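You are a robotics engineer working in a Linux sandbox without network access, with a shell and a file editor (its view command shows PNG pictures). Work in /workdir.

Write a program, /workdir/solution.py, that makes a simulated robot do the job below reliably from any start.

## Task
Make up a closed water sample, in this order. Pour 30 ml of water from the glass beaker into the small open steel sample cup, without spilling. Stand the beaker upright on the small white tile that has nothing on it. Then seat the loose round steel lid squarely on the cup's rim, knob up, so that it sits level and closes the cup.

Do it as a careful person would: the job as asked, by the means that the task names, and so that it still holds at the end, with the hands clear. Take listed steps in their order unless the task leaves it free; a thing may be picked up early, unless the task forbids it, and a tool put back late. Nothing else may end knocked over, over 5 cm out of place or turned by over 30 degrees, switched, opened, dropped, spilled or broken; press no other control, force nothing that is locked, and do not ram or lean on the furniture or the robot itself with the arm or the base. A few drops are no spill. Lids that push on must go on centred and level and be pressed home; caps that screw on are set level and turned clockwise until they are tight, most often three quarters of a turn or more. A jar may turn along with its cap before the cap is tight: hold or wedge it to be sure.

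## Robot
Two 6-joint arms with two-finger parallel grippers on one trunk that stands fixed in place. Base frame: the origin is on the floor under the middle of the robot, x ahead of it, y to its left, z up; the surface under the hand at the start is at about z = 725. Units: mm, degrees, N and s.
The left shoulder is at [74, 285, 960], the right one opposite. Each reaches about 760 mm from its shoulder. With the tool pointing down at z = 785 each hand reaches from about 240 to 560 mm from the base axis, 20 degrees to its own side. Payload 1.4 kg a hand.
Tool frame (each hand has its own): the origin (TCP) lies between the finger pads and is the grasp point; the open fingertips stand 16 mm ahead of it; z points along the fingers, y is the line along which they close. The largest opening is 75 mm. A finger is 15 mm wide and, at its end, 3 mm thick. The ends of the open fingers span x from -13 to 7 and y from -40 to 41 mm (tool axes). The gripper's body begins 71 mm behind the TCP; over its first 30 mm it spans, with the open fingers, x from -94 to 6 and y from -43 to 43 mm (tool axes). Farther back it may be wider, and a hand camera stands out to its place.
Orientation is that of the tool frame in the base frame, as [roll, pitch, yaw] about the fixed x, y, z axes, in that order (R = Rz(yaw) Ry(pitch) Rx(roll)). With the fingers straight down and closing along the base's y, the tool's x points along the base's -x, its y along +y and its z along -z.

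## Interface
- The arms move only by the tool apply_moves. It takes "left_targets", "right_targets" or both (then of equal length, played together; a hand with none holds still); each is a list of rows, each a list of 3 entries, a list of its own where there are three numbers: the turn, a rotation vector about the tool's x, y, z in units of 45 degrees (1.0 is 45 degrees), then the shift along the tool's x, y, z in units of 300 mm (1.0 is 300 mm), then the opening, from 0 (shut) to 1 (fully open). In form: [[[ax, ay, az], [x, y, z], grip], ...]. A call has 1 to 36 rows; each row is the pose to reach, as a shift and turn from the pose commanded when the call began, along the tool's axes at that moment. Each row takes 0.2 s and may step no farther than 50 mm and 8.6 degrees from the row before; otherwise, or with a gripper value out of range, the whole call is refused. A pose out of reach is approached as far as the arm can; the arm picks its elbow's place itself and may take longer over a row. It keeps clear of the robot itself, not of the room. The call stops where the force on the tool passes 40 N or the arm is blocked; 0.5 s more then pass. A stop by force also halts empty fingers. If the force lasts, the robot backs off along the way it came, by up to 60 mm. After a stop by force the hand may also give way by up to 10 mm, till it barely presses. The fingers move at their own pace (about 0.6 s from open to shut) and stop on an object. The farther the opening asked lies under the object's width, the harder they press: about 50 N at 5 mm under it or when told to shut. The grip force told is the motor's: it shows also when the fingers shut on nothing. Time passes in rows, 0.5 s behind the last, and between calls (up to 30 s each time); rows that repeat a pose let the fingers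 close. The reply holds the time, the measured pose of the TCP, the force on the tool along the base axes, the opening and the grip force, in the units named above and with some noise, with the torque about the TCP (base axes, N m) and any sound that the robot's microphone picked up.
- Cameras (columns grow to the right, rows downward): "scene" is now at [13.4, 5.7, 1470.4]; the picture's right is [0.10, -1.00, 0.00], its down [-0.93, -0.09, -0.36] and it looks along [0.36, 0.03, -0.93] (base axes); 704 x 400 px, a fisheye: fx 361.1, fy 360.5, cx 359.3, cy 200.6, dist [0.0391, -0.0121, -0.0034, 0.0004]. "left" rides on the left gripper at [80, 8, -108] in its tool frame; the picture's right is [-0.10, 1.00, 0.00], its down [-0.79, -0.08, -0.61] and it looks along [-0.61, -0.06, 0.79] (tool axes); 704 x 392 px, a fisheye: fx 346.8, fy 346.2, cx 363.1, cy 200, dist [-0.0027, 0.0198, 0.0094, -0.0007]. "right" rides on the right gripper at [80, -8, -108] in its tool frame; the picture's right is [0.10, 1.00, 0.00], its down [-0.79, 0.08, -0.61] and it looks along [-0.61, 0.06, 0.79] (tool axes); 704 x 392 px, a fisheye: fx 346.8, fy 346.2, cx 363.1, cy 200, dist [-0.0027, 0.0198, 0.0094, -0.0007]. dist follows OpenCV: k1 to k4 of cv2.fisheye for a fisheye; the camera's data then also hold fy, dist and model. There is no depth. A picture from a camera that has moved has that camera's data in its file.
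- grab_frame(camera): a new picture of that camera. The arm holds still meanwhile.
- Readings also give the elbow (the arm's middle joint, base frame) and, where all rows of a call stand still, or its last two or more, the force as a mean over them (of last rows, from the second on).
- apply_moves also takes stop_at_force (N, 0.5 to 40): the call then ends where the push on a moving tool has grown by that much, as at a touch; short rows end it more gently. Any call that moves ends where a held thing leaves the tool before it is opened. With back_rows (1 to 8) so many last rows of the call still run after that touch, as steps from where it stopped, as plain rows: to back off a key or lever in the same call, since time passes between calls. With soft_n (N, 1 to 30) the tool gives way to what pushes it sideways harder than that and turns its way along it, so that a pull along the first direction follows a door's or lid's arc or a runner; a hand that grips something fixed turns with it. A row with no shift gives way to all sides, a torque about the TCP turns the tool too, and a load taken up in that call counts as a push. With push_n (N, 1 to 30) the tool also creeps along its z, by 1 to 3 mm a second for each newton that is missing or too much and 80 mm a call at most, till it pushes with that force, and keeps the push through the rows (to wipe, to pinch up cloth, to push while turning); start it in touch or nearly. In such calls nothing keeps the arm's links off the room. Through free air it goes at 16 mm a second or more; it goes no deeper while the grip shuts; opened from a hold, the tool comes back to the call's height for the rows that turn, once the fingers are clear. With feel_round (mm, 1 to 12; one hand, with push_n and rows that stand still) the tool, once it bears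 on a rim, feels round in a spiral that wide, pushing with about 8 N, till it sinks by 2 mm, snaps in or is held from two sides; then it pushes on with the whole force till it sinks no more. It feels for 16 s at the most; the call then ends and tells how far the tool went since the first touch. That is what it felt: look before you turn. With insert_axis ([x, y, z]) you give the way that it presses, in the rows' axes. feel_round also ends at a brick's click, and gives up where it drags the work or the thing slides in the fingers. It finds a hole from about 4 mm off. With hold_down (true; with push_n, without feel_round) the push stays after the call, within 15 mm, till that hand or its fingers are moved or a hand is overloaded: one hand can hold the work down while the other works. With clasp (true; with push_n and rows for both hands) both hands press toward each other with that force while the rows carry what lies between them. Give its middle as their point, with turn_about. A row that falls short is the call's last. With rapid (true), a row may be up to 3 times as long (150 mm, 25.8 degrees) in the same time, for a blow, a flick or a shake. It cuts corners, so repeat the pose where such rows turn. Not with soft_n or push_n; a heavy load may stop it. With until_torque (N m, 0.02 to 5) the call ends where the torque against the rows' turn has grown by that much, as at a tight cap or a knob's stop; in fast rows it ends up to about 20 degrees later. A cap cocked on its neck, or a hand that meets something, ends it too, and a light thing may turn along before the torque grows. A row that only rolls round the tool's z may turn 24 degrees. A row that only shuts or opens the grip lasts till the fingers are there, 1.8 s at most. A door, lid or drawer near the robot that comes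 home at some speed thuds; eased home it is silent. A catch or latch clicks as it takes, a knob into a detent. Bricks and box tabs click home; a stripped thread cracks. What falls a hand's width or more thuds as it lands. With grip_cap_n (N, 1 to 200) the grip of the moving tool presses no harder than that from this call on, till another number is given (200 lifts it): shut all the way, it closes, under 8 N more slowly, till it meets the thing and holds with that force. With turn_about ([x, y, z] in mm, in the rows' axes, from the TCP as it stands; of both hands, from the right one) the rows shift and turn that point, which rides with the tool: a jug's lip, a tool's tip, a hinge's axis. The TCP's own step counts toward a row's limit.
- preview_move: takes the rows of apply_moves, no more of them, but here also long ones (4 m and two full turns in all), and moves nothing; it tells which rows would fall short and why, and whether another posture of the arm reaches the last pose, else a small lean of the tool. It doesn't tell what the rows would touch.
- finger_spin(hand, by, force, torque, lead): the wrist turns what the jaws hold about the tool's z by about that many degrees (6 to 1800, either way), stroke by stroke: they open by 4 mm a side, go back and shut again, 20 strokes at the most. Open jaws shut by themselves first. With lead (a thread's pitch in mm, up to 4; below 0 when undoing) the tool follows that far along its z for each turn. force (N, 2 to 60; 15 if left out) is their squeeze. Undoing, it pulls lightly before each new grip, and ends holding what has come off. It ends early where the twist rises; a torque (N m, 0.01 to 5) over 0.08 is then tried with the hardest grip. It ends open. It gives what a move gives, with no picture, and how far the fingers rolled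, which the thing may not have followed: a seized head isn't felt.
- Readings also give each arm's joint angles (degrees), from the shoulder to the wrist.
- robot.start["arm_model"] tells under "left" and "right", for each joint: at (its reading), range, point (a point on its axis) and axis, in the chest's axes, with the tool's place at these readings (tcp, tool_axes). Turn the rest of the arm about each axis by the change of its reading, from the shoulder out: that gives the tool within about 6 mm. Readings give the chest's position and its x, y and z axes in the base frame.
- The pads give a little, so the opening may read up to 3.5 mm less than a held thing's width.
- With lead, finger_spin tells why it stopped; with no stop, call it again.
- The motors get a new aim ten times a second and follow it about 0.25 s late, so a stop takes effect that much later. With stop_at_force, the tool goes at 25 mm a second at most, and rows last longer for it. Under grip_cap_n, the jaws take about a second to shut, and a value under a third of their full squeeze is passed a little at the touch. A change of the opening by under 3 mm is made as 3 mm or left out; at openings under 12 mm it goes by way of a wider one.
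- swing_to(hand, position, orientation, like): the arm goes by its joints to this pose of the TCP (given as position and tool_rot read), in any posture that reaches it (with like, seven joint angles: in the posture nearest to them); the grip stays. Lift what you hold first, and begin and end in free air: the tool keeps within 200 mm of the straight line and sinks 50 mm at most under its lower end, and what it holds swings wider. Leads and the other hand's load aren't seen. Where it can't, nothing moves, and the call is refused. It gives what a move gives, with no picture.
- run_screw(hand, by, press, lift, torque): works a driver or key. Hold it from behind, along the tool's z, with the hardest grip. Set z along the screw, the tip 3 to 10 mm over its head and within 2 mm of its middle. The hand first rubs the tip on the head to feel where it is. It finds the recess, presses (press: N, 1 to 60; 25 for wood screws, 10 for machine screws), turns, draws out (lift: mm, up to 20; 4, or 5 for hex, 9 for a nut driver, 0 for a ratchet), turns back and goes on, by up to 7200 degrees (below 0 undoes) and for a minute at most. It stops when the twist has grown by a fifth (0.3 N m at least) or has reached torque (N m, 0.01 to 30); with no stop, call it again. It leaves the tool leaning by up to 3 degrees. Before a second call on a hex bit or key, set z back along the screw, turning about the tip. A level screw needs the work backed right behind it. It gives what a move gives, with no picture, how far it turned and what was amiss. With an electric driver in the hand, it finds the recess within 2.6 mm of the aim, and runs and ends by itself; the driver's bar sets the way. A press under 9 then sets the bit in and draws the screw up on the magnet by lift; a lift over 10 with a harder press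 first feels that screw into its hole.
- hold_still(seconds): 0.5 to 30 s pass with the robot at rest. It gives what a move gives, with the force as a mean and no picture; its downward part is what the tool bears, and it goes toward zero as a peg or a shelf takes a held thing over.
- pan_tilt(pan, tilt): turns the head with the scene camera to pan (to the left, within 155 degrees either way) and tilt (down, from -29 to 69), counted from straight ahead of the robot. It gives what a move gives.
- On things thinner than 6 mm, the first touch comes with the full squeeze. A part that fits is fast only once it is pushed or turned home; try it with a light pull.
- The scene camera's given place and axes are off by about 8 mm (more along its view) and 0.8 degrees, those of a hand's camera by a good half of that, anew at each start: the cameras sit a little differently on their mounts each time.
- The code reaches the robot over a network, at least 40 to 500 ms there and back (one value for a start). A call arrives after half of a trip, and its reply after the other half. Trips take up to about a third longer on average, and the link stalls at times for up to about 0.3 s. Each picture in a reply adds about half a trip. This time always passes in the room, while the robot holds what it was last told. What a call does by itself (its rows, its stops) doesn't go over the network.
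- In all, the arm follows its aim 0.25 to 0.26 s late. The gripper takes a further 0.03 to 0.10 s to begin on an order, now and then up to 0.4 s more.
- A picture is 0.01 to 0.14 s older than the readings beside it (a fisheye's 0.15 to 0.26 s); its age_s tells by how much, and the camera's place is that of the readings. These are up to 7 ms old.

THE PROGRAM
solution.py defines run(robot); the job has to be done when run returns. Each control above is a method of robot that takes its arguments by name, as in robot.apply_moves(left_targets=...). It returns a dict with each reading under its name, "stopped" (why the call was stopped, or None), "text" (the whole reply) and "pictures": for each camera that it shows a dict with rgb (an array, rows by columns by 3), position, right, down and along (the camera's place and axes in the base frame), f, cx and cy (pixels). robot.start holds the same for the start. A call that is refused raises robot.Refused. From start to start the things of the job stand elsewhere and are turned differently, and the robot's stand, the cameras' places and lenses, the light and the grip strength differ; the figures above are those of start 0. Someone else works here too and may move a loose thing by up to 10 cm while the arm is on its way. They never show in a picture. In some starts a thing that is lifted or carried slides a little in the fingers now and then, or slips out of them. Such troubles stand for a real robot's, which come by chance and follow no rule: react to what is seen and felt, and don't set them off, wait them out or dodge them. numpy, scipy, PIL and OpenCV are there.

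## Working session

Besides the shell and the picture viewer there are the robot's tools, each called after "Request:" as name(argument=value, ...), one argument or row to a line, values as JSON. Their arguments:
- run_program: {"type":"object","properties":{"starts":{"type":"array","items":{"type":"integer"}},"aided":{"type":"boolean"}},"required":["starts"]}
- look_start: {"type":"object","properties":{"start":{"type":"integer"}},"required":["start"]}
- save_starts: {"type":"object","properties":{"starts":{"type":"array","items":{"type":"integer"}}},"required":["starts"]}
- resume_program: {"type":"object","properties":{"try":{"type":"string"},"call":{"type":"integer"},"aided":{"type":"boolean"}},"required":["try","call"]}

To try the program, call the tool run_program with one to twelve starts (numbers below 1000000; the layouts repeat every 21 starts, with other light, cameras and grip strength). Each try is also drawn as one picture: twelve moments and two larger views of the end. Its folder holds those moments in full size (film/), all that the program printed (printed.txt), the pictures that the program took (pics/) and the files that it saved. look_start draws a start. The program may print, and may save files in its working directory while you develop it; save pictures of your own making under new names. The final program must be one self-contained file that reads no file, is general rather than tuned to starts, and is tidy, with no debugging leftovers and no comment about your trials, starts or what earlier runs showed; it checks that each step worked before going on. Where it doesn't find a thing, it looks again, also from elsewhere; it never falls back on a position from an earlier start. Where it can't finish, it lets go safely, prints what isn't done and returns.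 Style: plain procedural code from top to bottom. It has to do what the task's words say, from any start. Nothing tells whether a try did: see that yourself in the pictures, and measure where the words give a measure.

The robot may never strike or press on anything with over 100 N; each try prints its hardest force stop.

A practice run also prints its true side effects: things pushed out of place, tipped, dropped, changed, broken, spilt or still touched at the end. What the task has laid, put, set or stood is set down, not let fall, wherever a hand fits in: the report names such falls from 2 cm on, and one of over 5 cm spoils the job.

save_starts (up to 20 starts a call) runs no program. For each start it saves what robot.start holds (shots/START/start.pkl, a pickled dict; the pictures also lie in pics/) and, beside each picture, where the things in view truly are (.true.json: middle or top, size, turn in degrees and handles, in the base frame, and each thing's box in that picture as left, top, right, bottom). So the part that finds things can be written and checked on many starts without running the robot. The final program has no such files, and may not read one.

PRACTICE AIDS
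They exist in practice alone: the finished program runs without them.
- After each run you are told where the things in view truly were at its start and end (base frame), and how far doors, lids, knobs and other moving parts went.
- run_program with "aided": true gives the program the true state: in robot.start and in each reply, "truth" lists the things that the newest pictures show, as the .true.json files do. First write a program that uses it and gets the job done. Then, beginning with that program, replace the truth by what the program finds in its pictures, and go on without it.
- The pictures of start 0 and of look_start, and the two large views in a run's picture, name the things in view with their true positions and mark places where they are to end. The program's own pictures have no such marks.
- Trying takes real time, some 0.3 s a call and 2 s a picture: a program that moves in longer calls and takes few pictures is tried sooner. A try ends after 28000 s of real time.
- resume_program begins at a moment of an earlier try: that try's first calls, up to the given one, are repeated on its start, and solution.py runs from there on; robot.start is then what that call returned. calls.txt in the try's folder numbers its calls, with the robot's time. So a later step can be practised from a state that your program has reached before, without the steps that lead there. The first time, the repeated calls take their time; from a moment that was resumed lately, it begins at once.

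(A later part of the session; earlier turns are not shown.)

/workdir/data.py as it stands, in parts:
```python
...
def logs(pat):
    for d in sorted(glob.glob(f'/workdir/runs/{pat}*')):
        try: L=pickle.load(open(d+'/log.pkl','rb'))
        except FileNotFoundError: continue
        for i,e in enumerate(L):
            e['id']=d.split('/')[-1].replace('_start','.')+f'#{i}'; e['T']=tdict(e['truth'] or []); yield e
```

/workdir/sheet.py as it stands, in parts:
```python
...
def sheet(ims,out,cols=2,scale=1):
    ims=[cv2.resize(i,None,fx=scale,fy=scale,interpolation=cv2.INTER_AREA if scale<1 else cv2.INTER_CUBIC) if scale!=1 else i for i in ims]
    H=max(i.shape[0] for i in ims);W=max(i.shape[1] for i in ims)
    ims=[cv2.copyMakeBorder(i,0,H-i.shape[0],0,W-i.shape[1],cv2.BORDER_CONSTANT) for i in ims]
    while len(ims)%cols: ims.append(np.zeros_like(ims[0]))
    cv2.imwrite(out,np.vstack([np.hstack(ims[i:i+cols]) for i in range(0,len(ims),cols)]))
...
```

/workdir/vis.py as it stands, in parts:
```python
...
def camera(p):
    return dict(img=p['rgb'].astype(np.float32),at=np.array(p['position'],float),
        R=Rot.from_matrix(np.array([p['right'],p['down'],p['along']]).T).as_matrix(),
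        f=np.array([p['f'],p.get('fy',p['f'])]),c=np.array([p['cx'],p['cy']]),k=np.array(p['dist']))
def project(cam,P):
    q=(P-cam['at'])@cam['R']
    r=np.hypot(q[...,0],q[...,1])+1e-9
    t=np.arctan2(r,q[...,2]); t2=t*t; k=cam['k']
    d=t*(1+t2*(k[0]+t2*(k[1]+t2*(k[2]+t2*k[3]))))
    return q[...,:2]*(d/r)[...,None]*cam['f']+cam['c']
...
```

```bash
cd /workdir; cat vis.py; cat data.py; cat sheet.py; cat t_geo.py; cat t_det.py; cat solution.py
```

```text
import numpy as np, cv2
from scipy.spatial.transform import Rotation as Rot
UP=np.array([0.,0.,1.])
def rot(v): return Rot.from_rotvec(np.radians(v)).as_matrix()
def camera(p):
    return dict(img=p['rgb'].astype(np.float32),at=np.array(p['position'],float),
        R=Rot.from_matrix(np.array([p['right'],p['down'],p['along']]).T).as_matrix(),
        f=np.array([p['f'],p.get('fy',p['f'])]),c=np.array([p['cx'],p['cy']]),k=np.array(p['dist']))
def project(cam,P):
    q=(P-cam['at'])@cam['R']
    r=np.hypot(q[...,0],q[...,1])+1e-9
    t=np.arctan2(r,q[...,2]); t2=t*t; k=cam['k']
    d=t*(1+t2*(k[0]+t2*(k[1]+t2*(k[2]+t2*k[3]))))
    return q[...,:2]*(d/r)[...,None]*cam['f']+cam['c']
def rays(cam,uv):
    m=(np.asarray(uv,float)-cam['c'])/cam['f']; d=np.linalg.norm(m,axis=-1)+1e-9; t=d.copy();k=cam['k']
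    for _ in range(8):
        t2=t*t; t=d/(1+t2*(k[0]+t2*(k[1]+t2*(k[2]+t2*k[3]))))
    return np.concatenate([m*(np.sin(t)/d)[...,None],np.cos(t)[...,None]],-1)@cam['R'].T
def sample(img,uv):
    uv=np.asarray(uv,np.float32)
    return cv2.remap(img,uv[...,0],uv[...,1],cv2.INTER_CUBIC,borderMode=cv2.BORDER_REPLICATE)
def plan_view(cam,box,z,mm):
    xs=np.arange(box[0],box[1],mm);ys=np.arange(box[2],box[3],mm)
    P=np.stack([*np.meshgrid(xs,ys,indexing='ij'),np.full((len(xs),len(ys)),z)],-1)
    uv=project(cam,P)
    return sample(cam['img'],uv),P,uv
TABLE=725.
def disc(r0,r1,mm):
    n=int(np.ceil(r1/mm))+1
    x,y=np.mgrid[-n:n+1,-n:n+1]*mm; r=np.hypot(x,y)
    w=np.clip((r1-r)/mm+.5,0,1)*np.clip((r-r0)/mm+.5,0,1)
    return (w/w.sum()).astype(np.float32),np.arctan2(y,x)
def mean_in(img,r0,r1,mm): return cv2.filter2D(img,-1,disc(r0,r1,mm)[0])
def along_ring(field,r,mm):
    w,a=disc(r-1.5,r+1.5,mm)
    return cv2.filter2D(field[0],-1,w*np.cos(2*a))+cv2.filter2D(field[1],-1,w*np.sin(2*a))
def layers(cam,box,z,mm):
    im,P,uv=plan_view(cam,box,z,mm)
    L=cv2.GaussianBlur(np.log(np.maximum(im,0)+15),(0,0),1.0)
    gx,gy=np.gradient(L,axis=(0,1))
    m=(gx*gx+gy*gy).sum(-1); m=m+4*np.median(m)
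    edge=((gx*gx-gy*gy).sum(-1)/m,2*(gx*gy).sum(-1)/m)
    xx,xy=np.gradient(gx.mean(-1));yy=np.gradient(gy.mean(-1),axis=1)
    m=np.hypot(xx-yy,2*xy); m=np.hypot(m,2.5*np.median(m))
    dark=((xx-yy)/m,2*xy/m)
    return dict(P=P,edge=edge,dark=dark,light=L.mean(-1),blue=L[...,2]-L[...,0])
def scores(cam,box,mm):
    low,mid,top=[layers(cam,box,TABLE+h,mm) for h in (1,41,94)]
    out={}
    lift=mean_in(low['light'],10,28,mm)-mean_in(low['light'],36,44,mm)
    spread=lambda l,a,b:np.sqrt(np.maximum(mean_in(l**2,a,b,mm)-mean_in(l,a,b,mm)**2,0))
    out['lid']=along_ring(low['edge'],32,mm)*np.clip(lift/.7,0,1)
    out['cup']=(along_ring(mid['edge'],25,mm)+along_ring(mid['edge'],29.5,mm))/2*np.clip(spread(mid['light'],0,21)/.3,0,1)
    grey=mean_in(low['blue'],40,60,mm)-mean_in(low['blue'],0,30,mm)
    out['beaker']=along_ring(top['dark'],34.5,mm)*np.clip(grey/.15,0,1)
    return out,low['P']
def circle(centre,R,r,n=72,a0=0,a1=360):
    a=np.radians(np.linspace(a0,a1,n,endpoint=False))
    d=np.stack([np.cos(a),np.sin(a),0*a],-1)@R.T
    return centre+r*d,np.cross(R[:,2],d)
def edge_offsets(cam,P,T,reach,kind):
    uv=project(cam,P); t=project(cam,P+.1*T)-uv
    t/=np.linalg.norm(t,axis=1)[:,None]+1e-12
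    n=np.stack([t[:,1],-t[:,0]],-1)
    s=np.arange(-reach-2,reach+2.01,.5)
    prof=np.mean([sample(cam['soft'],uv[:,None]+s[None,:,None]*n[:,None]+k*t[:,None]) for k in(-1.2,0,1.2)],0)
    if kind=='step': g=np.linalg.norm(prof[:,5:-3]-prof[:,3:-5]+.5*(prof[:,6:-2]-prof[:,2:-6]),axis=-1)
    elif kind=='dark': g=np.maximum((np.minimum(prof[:,8:],prof[:,:-8])-prof[:,4:-4]).sum(-1),0)
    else: g=np.linalg.norm((prof[:,8:]+prof[:,:-8])/2-prof[:,4:-4],axis=-1)
    s=s[4:-4]
    strength=g**2/(g**2+12.**2)
    peak=(g[:,1:-1]>=g[:,:-2])&(g[:,1:-1]>g[:,2:])
    w=peak*(strength*g**.3*np.exp(-.5*(s/(.7*reach))**2))[:,1:-1]
    i=w.argmax(1)+1;k=np.arange(len(i))
    a,b,c=g[k,i-1],g[k,i],g[k,i+1]
    off=s[i]+.5*np.clip(.5*(a-c)/np.minimum(a-2*b+c,-1e-6),-1,1)
    ok=(uv>3).all(1)&(uv<np.array(cam['img'].shape[1::-1])-4).all(1)&peak.any(1)
    return uv+off[:,None]*n,n,ok*strength[k,i],off
def fit(cam,shape,x,sd,reaches=(6,4,3,2,2),x0=None):
    if 'soft' not in cam: cam['soft']=cv2.GaussianBlur(cam['img'],(0,0),.6)
    x=np.array(x,float);sd=np.array(sd,float);x0=x.copy() if x0 is None else np.array(x0,float)
    for reach in reaches:
        parts=[edge_offsets(cam,P,T,reach,k) for P,T,k in shape(x)]
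        hit,n,w,off=[np.concatenate(v) for v in zip(*parts)]
        res=lambda x:((project(cam,np.concatenate([p[0] for p in shape(x)]))-hit)*n).sum(1)
        r=res(x);J=np.stack([(res(x+np.eye(len(x))[j]*.1)-r)/.1 for j in range(len(x))],1)
        d=np.zeros(len(x))
        for c in (reach,reach/2,reach/3,reach/3):
            W=w/(1+((r+J@d)/c)**2)**2
            d=-np.linalg.solve(J.T@(W[:,None]*J)+np.diag(1/sd**2),J.T@(W*r)+(x-x0)/sd**2)
        x=x+d
    good=w*np.exp(-.5*((r+J@d)/.6)**2)
    return x,[float(g.mean()) for g in np.split(good,np.cumsum([len(p[0]) for p in parts])[:-1])]
import pickle,glob,json,numpy as np
NAMES={'lab beaker':'beaker','steel sample cup':'cup','flat cup lid':'lid','small white tile':'tile'}
def tdict(things):
    out={}
    for t in things:
        if t['name'] in NAMES: out.setdefault(NAMES[t['name']],t)
    return out
def starts():
    for s in range(21):
        d=pickle.load(open(f'/workdir/shots/{s}/start.pkl','rb'))
        for c in ('scene','left','right'):
            yield dict(id=f's{s}{c[0]}',cam=c,tag='start',pic=d['pictures'][c],r=d,T=tdict(json.load(open(f'/workdir/shots/{s}/pics/000_{c}.true.json'))['things']))
def logs(pat):
    for d in sorted(glob.glob(f'/workdir/runs/{pat}*')):
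        try: L=pickle.load(open(d+'/log.pkl','rb'))
        except FileNotFoundError: continue
        for i,e in enumerate(L):
            e['id']=d.split('/')[-1].replace('_start','.')+f'#{i}'; e['T']=tdict(e['truth'] or []); yield e
import cv2,numpy as np,pickle,sys,glob
def sheet(ims,out,cols=2,scale=1):
    ims=[cv2.resize(i,None,fx=scale,fy=scale,interpolation=cv2.INTER_AREA if scale<1 else cv2.INTER_CUBIC) if scale!=1 else i for i in ims]
    H=max(i.shape[0] for i in ims);W=max(i.shape[1] for i in ims)
    ims=[cv2.copyMakeBorder(i,0,H-i.shape[0],0,W-i.shape[1],cv2.BORDER_CONSTANT) for i in ims]
    while len(ims)%cols: ims.append(np.zeros_like(ims[0]))
    cv2.imwrite(out,np.vstack([np.hstack(ims[i:i+cols]) for i in range(0,len(ims),cols)]))
def lab(im,t):
    im=np.ascontiguousarray(im); cv2.putText(im,t,(4,14),0,.45,(0,255,255),1); return im
if __name__=='__main__':
    d=glob.glob(f'/workdir/runs/{sys.argv[1]}*')[0]
    L=pickle.load(open(d+'/log.pkl','rb'))
    sel=sys.argv[2] if len(sys.argv)>2 else 'True'
    crop=eval(sys.argv[5]) if len(sys.argv)>5 else None
    ims=[]
    for i,e in enumerate(L):
        if eval(sel,dict(i=i,cam=e['cam'],tag=e['tag'])):
            im=e['pic']['rgb'][:,:,::-1]
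            if crop: im=im[crop[1]:crop[3],crop[0]:crop[2]]
            sc=float(sys.argv[4]) if len(sys.argv)>4 else 1
            im=cv2.resize(np.ascontiguousarray(im),None,fx=sc,fy=sc,interpolation=cv2.INTER_AREA if sc<1 else cv2.INTER_CUBIC)
            ims.append(lab(im,f"{i} {e['cam']} {e['tag']}"))
    sheet(ims,'/workdir/view/s.png',int(sys.argv[3]) if len(sys.argv)>3 else 2)
from vis import *
from data import *
from sheet import *
np.set_printoptions(precision=2,suppress=True,linewidth=160)
def coarse(cam,k,xy,dz):
    c=dict(cam);c['at']=cam['at']-[0,0,dz]
    S,P=scores(c,(xy[0]-80,xy[0]+80,xy[1]-80,xy[1]+80),1.3)
    d=np.hypot(P[...,0]-xy[0],P[...,1]-xy[1])
    i=np.unravel_index(np.argmax(np.where(d<45,S[k],-9)),d.shape); return P[i][:2],S[k][i]
def cup(x): 
    R=rot([x[3],x[4],0]); return [(*circle(x[:3],R,29.5),'step'),(*circle(x[:3],R,x[5]),'step')]
def lid(x): return [(*circle(x[:3],rot([x[3],x[4],0]),32),'step')]
def draw(cam,shape,x,size=330,m=12):
    uv=project(cam,np.concatenate([p[0] for p in shape(x)]))
    lo=np.maximum(uv.min(0).astype(int)-m,0);hi=uv.max(0).astype(int)+m
    im=np.clip(cam['img'][lo[1]:hi[1],lo[0]:hi[0],::-1],0,255).astype(np.uint8)
    sc=size/max(im.shape); im=cv2.resize(im,None,fx=sc,fy=sc,interpolation=cv2.INTER_CUBIC)
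    for p in uv: cv2.circle(im,tuple(np.round((p-lo+.5)*sc-.5).astype(int)),1,(0,0,255),-1)
    return im
def find(cam,k,t):
    best=None
    for dz in (-12,0,12,24):
        xy,sc=coarse(cam,k,t,dz)
        x,q=fit(cam,cup,[*xy,766+dz,0,0,24.4],[20,20,20,6,6,.5]) if k=='cup' else fit(cam,lid,[*xy,726+dz,0,0],[20,20,20,6,6])
        if best is None or np.mean(q)>np.mean(best[1]): best=x,q,dz
    return best
if __name__=='__main__':
  ims=[]
  for e in logs('009'):
    if e['cam']=='right' and e['tag'] in('cup','lid','watch'):
        k='lid' if e['tag']=='lid' else 'cup'
        if k not in e['T']: continue
        cam=camera(e['pic']); t=np.array(e['T'][k]['centre']); t[2]=766 if k=='cup' else 726
        x,q,dz=find(cam,k,t)
        print(e['id'],k,dz,x[:3]-t,x[3:],np.array(q),'dist %.1f / %.1f'%(np.linalg.norm(x[:3]-cam['at']),np.linalg.norm(t-cam['at'])))
        if k=='cup': ims.append(draw(cam,cup if k=='cup' else lid,x,280))
  sheet(ims[:15],'view/s.png',5)
from vis import *
from data import *
import itertools,sys
def second(S,P,xy):
    d=np.hypot(P[...,0]-xy[0],P[...,1]-xy[1])
    i=np.unravel_index(np.argmax(np.where(d<30,S,-9)),S.shape); j=np.unravel_index(np.argmax(np.where(d>=30,S,-9)),S.shape)
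    return f"{S[i]:.2f}({P[i][0]-xy[0]:+3.0f},{P[i][1]-xy[1]:+3.0f})/{S[j]:.2f}@{P[j][0]-xy[0]:+4.0f},{P[j][1]-xy[1]:+4.0f}"
for e in itertools.chain(logs('009'),starts()):
    if e['cam']!='scene': continue
    cam=camera(e['pic'])
    S,P=scores(cam,(120,820,-560,420),2.)
    print(e['id'].ljust(9),' | '.join(k+' '+(second(S[k],P,e['T'][k]['centre']) if k in e['T'] and 'box' in e['T'][k] else '-'*26) for k in S))
import sys; sys.path.insert(0,'/workdir')
import dev, builtins
from dev import *
dev.print=lambda *a,**k:None
def run(robot):
    try: body(robot)
    finally: save()
def body(robot):
    init(robot)
    S['r']=robot.pan_tilt(pan=0,tilt=62)
    go('left',[250,430,1000]); go('right',[250,-430,1000])
    snap('scene','survey')
    T=dict(truth=LOG[-1]['truth'])
    b,c,l,t=[np.array(thing(T,n)['centre']) for n in('lab beaker','steel sample cup','flat cup lid','small white tile')]
    for g in (1,.5,0,1):
        go('left',S['left'][0],grip=g,hold=3); go('right',S['right'][0],grip=g,hold=3); snap('left',f'f{g}'); snap('right',f'f{g}')
    go('right',[l[0]-10,l[1],900]); snap('right','lid'); go('right',[l[0]-10,l[1],800]); snap('right','lid')
    go('right',[c[0]-10,c[1],900]); snap('right','cup'); go('right',[c[0]-10,c[1],830]); snap('right','cup')
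    go('right',[c[0]+40,c[1]-130,870]); snap('right','watch')
    go('right',[250,-430,1000])
    az=np.degrees(np.arctan2(b[1]-300,b[0]-60)); u=vec(az)
    if np.hypot(b[0]-60,b[1]-300)<330: az=-55; u=vec(az)
    g=np.array([b[0],b[1],725+52.])
    go('left',g-u*50+[0,0,150],toolR(az,75)); snap('left','b75')
    go('left',g-u*70+[0,0,100],toolR(az,55)); snap('left','b55')
    go('left',g-u*80+[0,0,70],toolR(az,35)); snap('left','b35')
    go('left',g-u*70,toolR(az,35)); snap('left','pre')
```

```bash
cd /workdir; python3 sheet.py 009_start21 "tag in('survey','lid','cup','watch','b75','b55','b35','pre')" 3 0.8; cat shots/0/pics/000_scene.true.json | head -c 2500
```

```text
{"time_s": 0.0, "things": [{"name": "lab beaker", "centre": [336.0, 38.0, 772.0], "size": [75.0, 71.0, 95.0], "yaw": 98.0, "tilt": 0, "foot_top_z": [725.0, 820.0], "box": [340, 154, 375, 204]}, {"name": "steel sample cup", "centre": [375.0, -151.0, 746.0], "size": [62.0, 59.0, 41.0], "yaw": -48.0, "tilt": 0, "foot_top_z": [725.0, 766.0], "box": [431, 159, 459, 191]}, {"name": "small white tile", "centre": [549.0, -67.0, 728.0], "size": [210.0, 136.0, 6.0], "yaw": -95.0, "tilt": 0, "foot_top_z": [725.0, 731.0], "box": [377, 90, 452, 144]}, {"name": "flat cup lid", "centre": [308.0, -347.0, 737.0], "size": [64.0, 64.0, 25.0], "yaw": -122.0, "tilt": 0, "foot_top_z": [725.0, 750.0], "box": [510, 202, 536, 228]}, {"name": "sixth sample cup rim", "top": [375.0, -151.0, 766.0], "size": [8.0, 8.0], "yaw": -163.0}, {"name": "test tube", "centre": [515.0, -463.0, 804.0], "size": [150.0, 17.0, 17.0], "yaw": 161.0, "tilt": 92, "foot_top_z": [728.0, 879.0]}, {"name": "watch glass", "centre": [540.0, -310.0, 730.0], "size": [80.0, 80.0, 11.0], "yaw": -90.0, "tilt": 0, "foot_top_z": [725.0, 736.0], "box": [487, 112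, 512, 139]}, {"name": "test tube", "centre": [516.0, -493.0, 804.0], "size": [150.0, 17.0, 17.0], "yaw": 161.0, "tilt": 92, "foot_top_z": [728.0, 879.0], "box": [590, 110, 598, 120]}, {"name": "test tube", "centre": [550.0, -491.0, 804.0], "size": [150.0, 17.0, 17.0], "yaw": 147.0, "tilt": 92, "foot_top_z": [728.0, 879.0], "box": [586, 98, 594, 109]}, {"name": "test tube", "centre": [518.0, -523.0, 804.0], "size": [150.0, 17.0, 17.0], "yaw": 161.0, "tilt": 92, "foot_top_z": [728.0, 879.0], "box": [572, 108, 610, 148]}, {"name": "test tube", "centre": [556.0, -551.0, 804.0], "size": [150.0, 17.0, 17.0], "yaw": 111.0, "tilt": 92, "foot_top_z": [729.0, 879.0], "box": [591, 97, 614, 124]}]}
```

View /workdir/view/s.png

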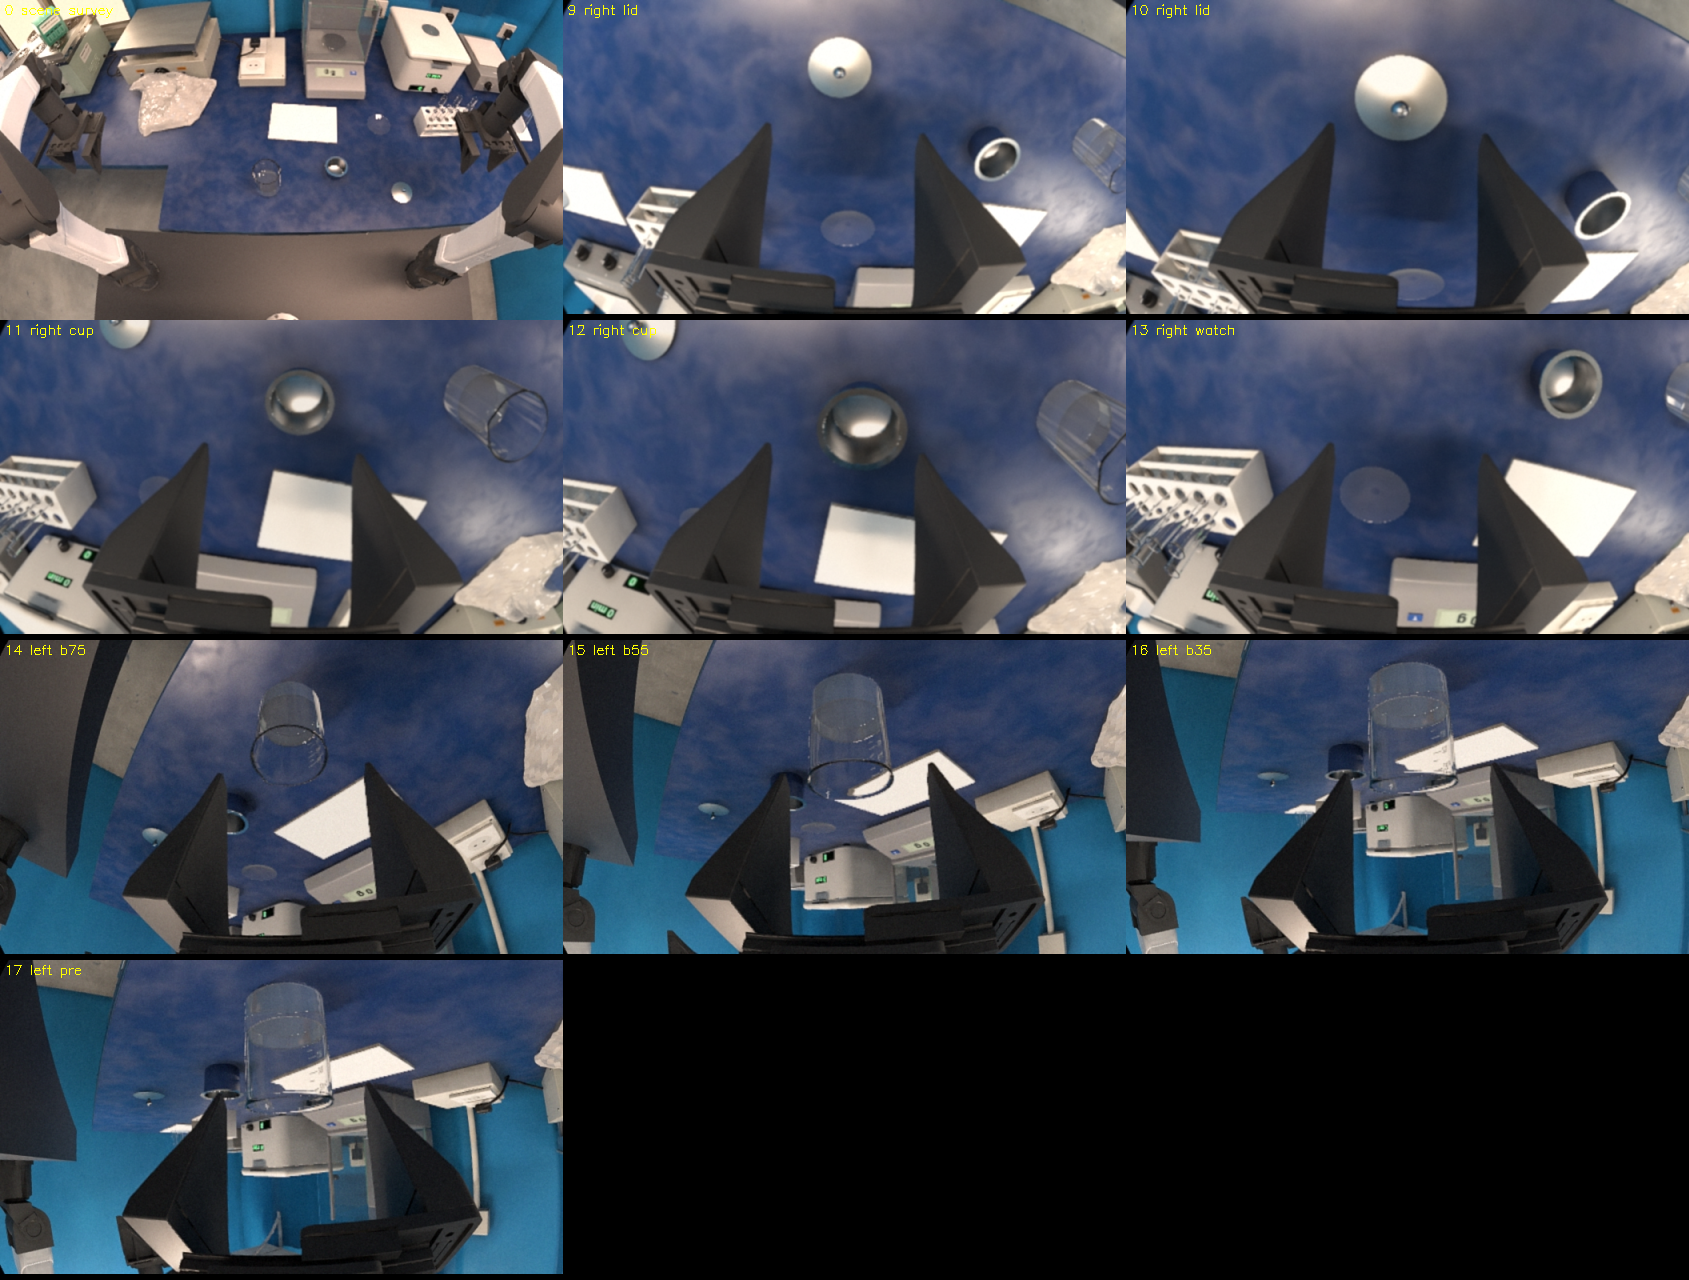

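```bash
cd /workdir; python3 - <<'E'
from data import *
for p in ('006','007','008'):
    L=list(logs(p))
    print(p,[(e['id'].split('.')[1],e['cam'][0],e['tag']) for e in L])
E
```

```text
006 [('8#0', 'l', 'grip'), ('8#1', 'l', 'lift'), ('8#2', 'r', 'a'), ('8#3', 'r', 'empty'), ('8#4', 'l', 'over'), ('8#5', 'l', '55'), ('8#6', 'r', '55'), ('8#7', 's', '55'), ('8#8', 'l', '60'), ('8#9', 'r', '60'), ('8#10', 'l', '62'), ('8#11', 'r', '62'), ('8#12', 'l', '64'), ('8#13', 'r', '64'), ('8#14', 'l', '66'), ('8#15', 'r', '66'), ('8#16', 'l', '68'), ('8#17', 'r', '68'), ('8#18', 'l', '70'), ('8#19', 'r', '70'), ('8#20', 'l', '72'), ('8#21', 'r', '72'), ('8#22', 's', '70'), ('8#23', 'l', 'back'), ('8#24', 'r', 'back'), ('8#25', 's', 'back'), ('8#26', 'l', 'lift2'), ('8#27', 'r', 'after'), ('8#28', 'r', 'above'), ('8#29', 'r', 'above')]
007 [('10#0', 'l', 'grip'), ('10#1', 'l', 'lift'), ('10#2', 'r', 'a'), ('10#3', 'r', 'empty'), ('10#4', 'l', 'over'), ('10#5', 'l', '55'), ('10#6', 'r', '55'), ('10#7', 's', '55'), ('10#8', 'l', '60'), ('10#9', 'r', '60'), ('10#10', 'l', '62'), ('10#11', 'r', '62'), ('10#12', 'l', '64'), ('10#13', 'r', '64'), ('10#14', 'l', '66'), ('10#15', 'r', '66'), ('10#16', 'l', '68'), ('10#17', 'r', '68'), ('10#18', 'l', '70'), ('10#19', 'r', '70'), ('10#20', 'l', '72'), ('10#21', 'r', '72'), ('10#22', 's', '70'), ('10#23', 'l', 'back'), ('10#24', 'r', 'back'), ('10#25', 's', 'back'), ('10#26', 'l', 'lift2'), ('10#27', 'r', 'after'), ('10#28', 'r', 'above'), ('10#29', 'r', 'above'), ('14#0', 'l', 'grip'), ('14#1', 'l', 'lift'), ('14#2', 'r', 'a'), ('14#3', 'r', 'empty'), ('14#4', 'l', 'over'), ('14#5', 'l', '55'), ('14#6', 'r', '55'), ('14#7', 's', '55'), ('14#8', 'l', '60'), ('14#9', 'r', '60'), ('14#10', 'l', '62'), ('14#11', 'r', '62'), ('14#12', 'l',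 '64'), ('14#13', 'r', '64'), ('14#14', 'l', '66'), ('14#15', 'r', '66'), ('14#16', 'l', '68'), ('14#17', 'r', '68'), ('14#18', 'l', '70'), ('14#19', 'r', '70'), ('14#20', 'l', '72'), ('14#21', 'r', '72'), ('14#22', 's', '70'), ('14#23', 'l', 'back'), ('14#24', 'r', 'back'), ('14#25', 's', 'back'), ('14#26', 'l', 'lift2'), ('14#27', 'r', 'after'), ('14#28', 'r', 'above'), ('14#29', 'r', 'above')]
008 [('14#0', 'l', 'grip'), ('14#1', 'l', 'lift'), ('14#2', 'r', 'a'), ('14#3', 'r', 'empty'), ('14#4', 'l', 'over'), ('14#5', 'l', '55'), ('14#6', 'r', '55'), ('14#7', 'r', '58'), ('14#8', 'r', '58+2'), ('14#9', 'r', '60'), ('14#10', 'r', '60+2'), ('14#11', 'r', '62'), ('14#12', 'r', '62+2'), ('14#13', 'r', '64'), ('14#14', 'r', '64+2'), ('14#15', 'r', '66'), ('14#16', 'r', '66+2'), ('14#17', 'r', '68'), ('14#18', 'r', '68+2'), ('14#19', 'r', '70'), ('14#20', 'r', '70+2'), ('14#21', 'r', '72'), ('14#22', 'r', '72+2'), ('14#23', 'l', 'back'), ('14#24', 'r', 'back'), ('14#25', 'l', 'lift2'), ('14#26', 'r', 'after'), ('14#27', 's', 'after')]
```

```bash
cd /workdir; python3 sheet.py 007_start10 "cam=='left' and tag in('grip','lift','55','64','70','lift2')" 2 1.2; cp view/s.png view/a.png; python3 sheet.py 007_start10 "cam=='right' and tag in('empty','55','64','68','72','after')" 2 1.2; cp view/s.png view/b.png
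```

```text
(no output)
```

View /workdir/view/a.png

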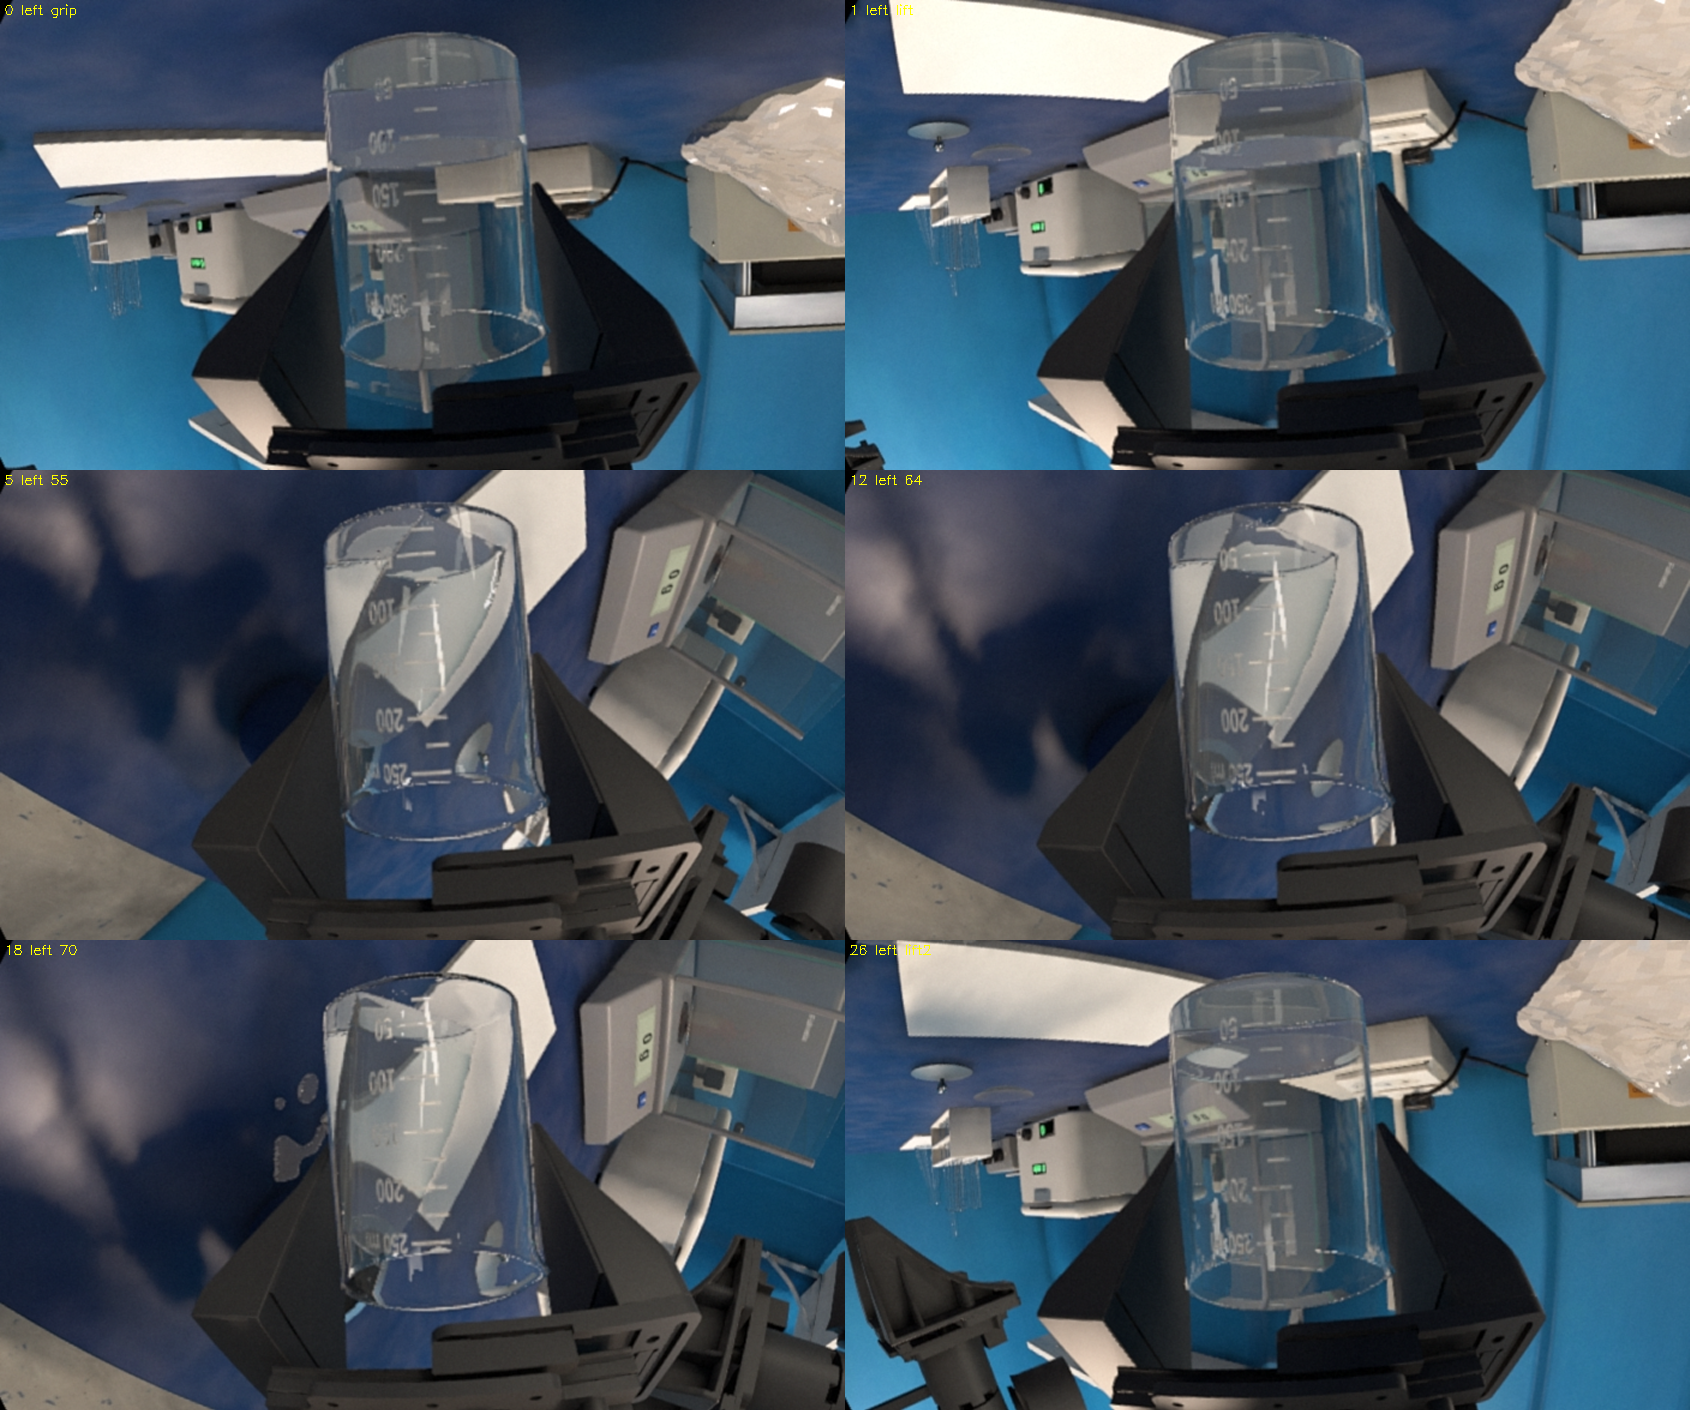

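View /workdir/view/b.png

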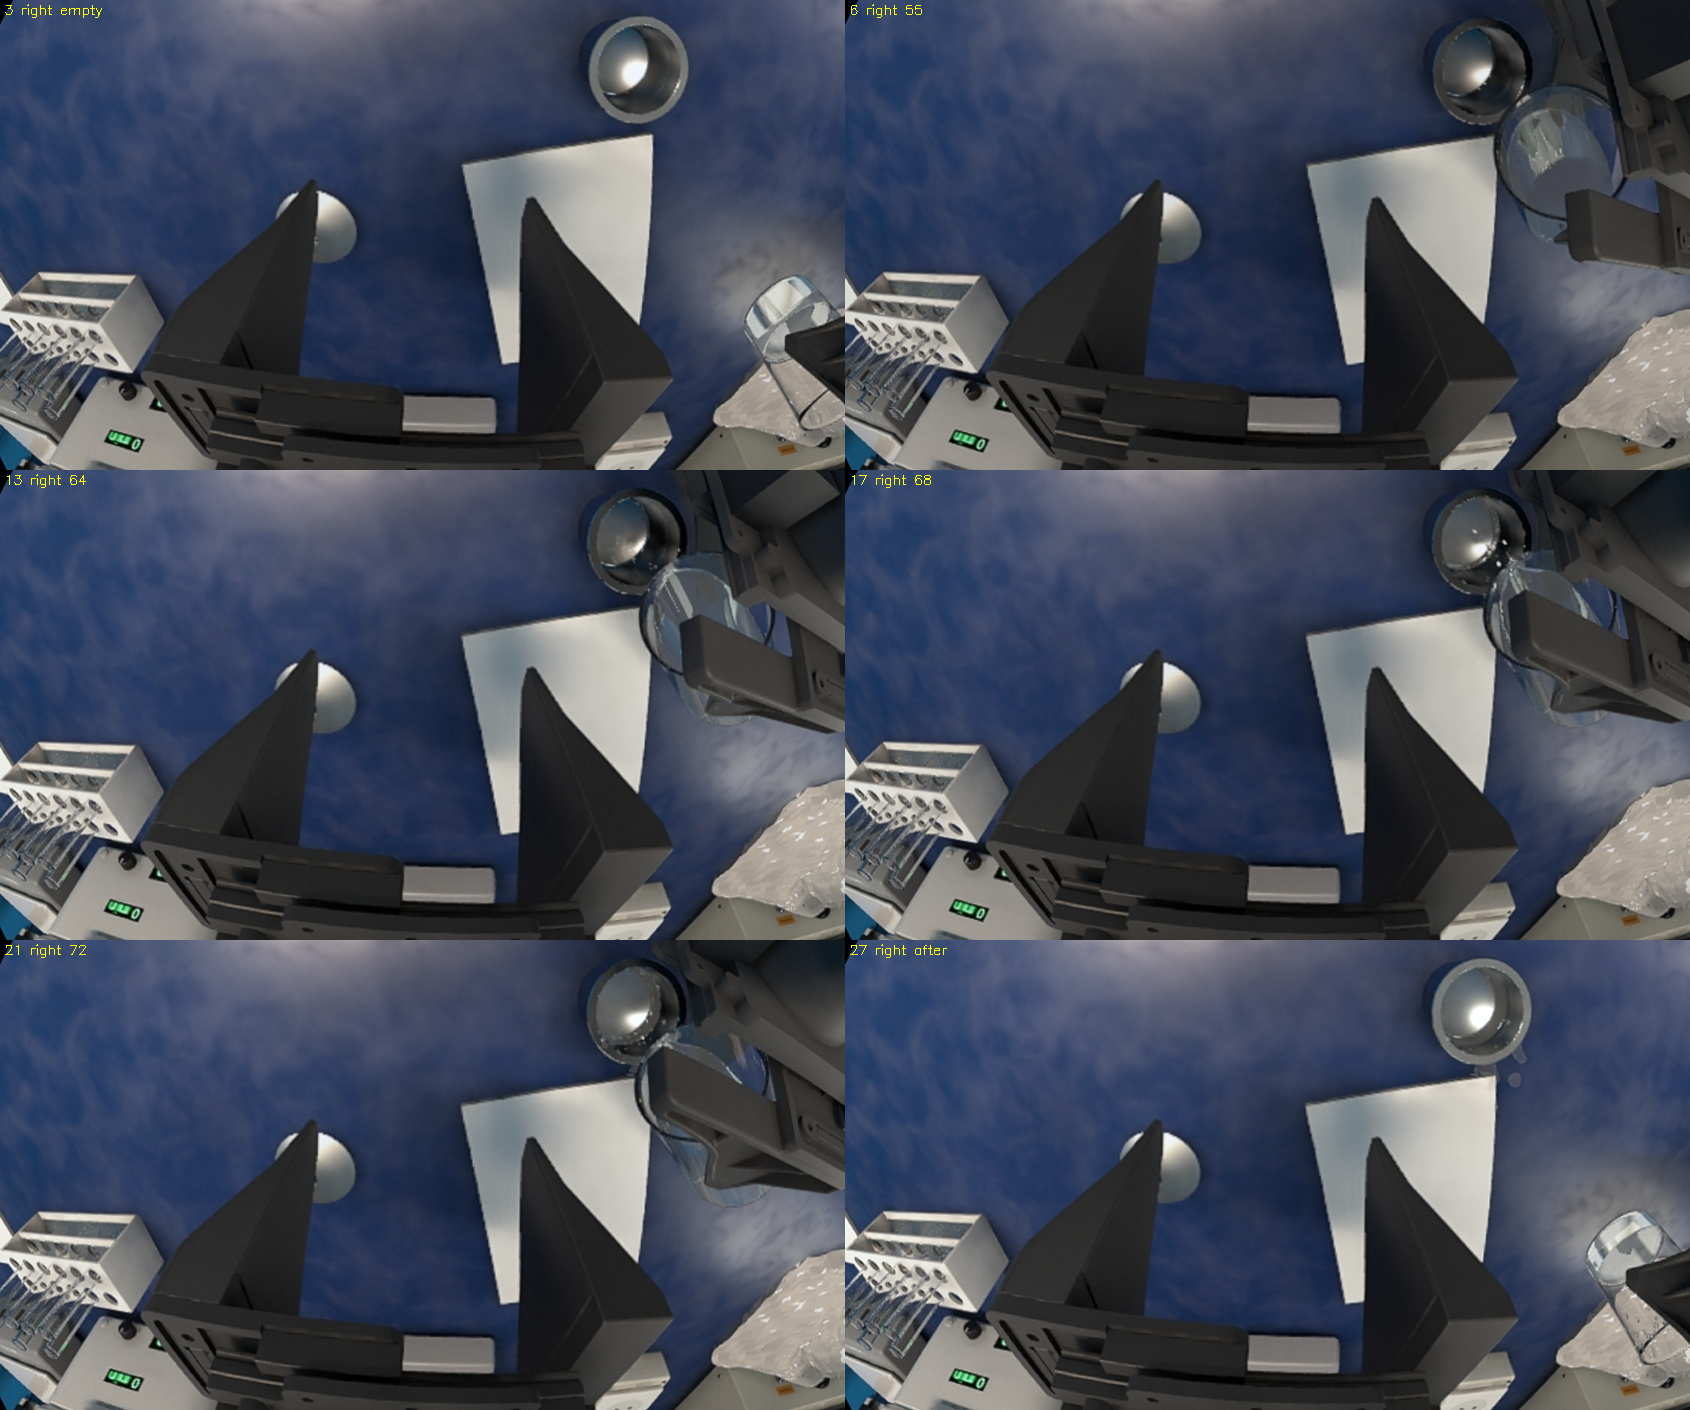

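```bash
cd /workdir; cat > t1.py <<'E'
from data import *
from vis import *
from sheet import *
ims=[]
for p in ('006','007_start10','007_start14','008'):
    L=[e for e in logs(p)]
    a=[e for e in L if e['cam']=='right' and e['tag']=='empty'][0]
    b=[e for e in L if e['cam']=='right' and e['tag']=='after'][0]
    cam=camera(a['pic']); c=np.array(a['T']['cup']['centre']); c[2]=760
    u=project(cam,c).astype(int)
    cr=lambda e:e['pic']['rgb'][max(0,u[1]-65):u[1]+65,u[0]-65:u[0]+65,::-1].astype(np.float32)
    A,B=cr(a),cr(b)
    for im in (A,B,128+3*(B-A)):
        ims.append(cv2.resize(np.clip(im,0,255).astype(np.uint8),None,fx=3.2,fy=3.2,interpolation=cv2.INTER_CUBIC))
sheet(ims,'view/s.png',3)
E
python3 t1.py
```

```text
(no output)
```

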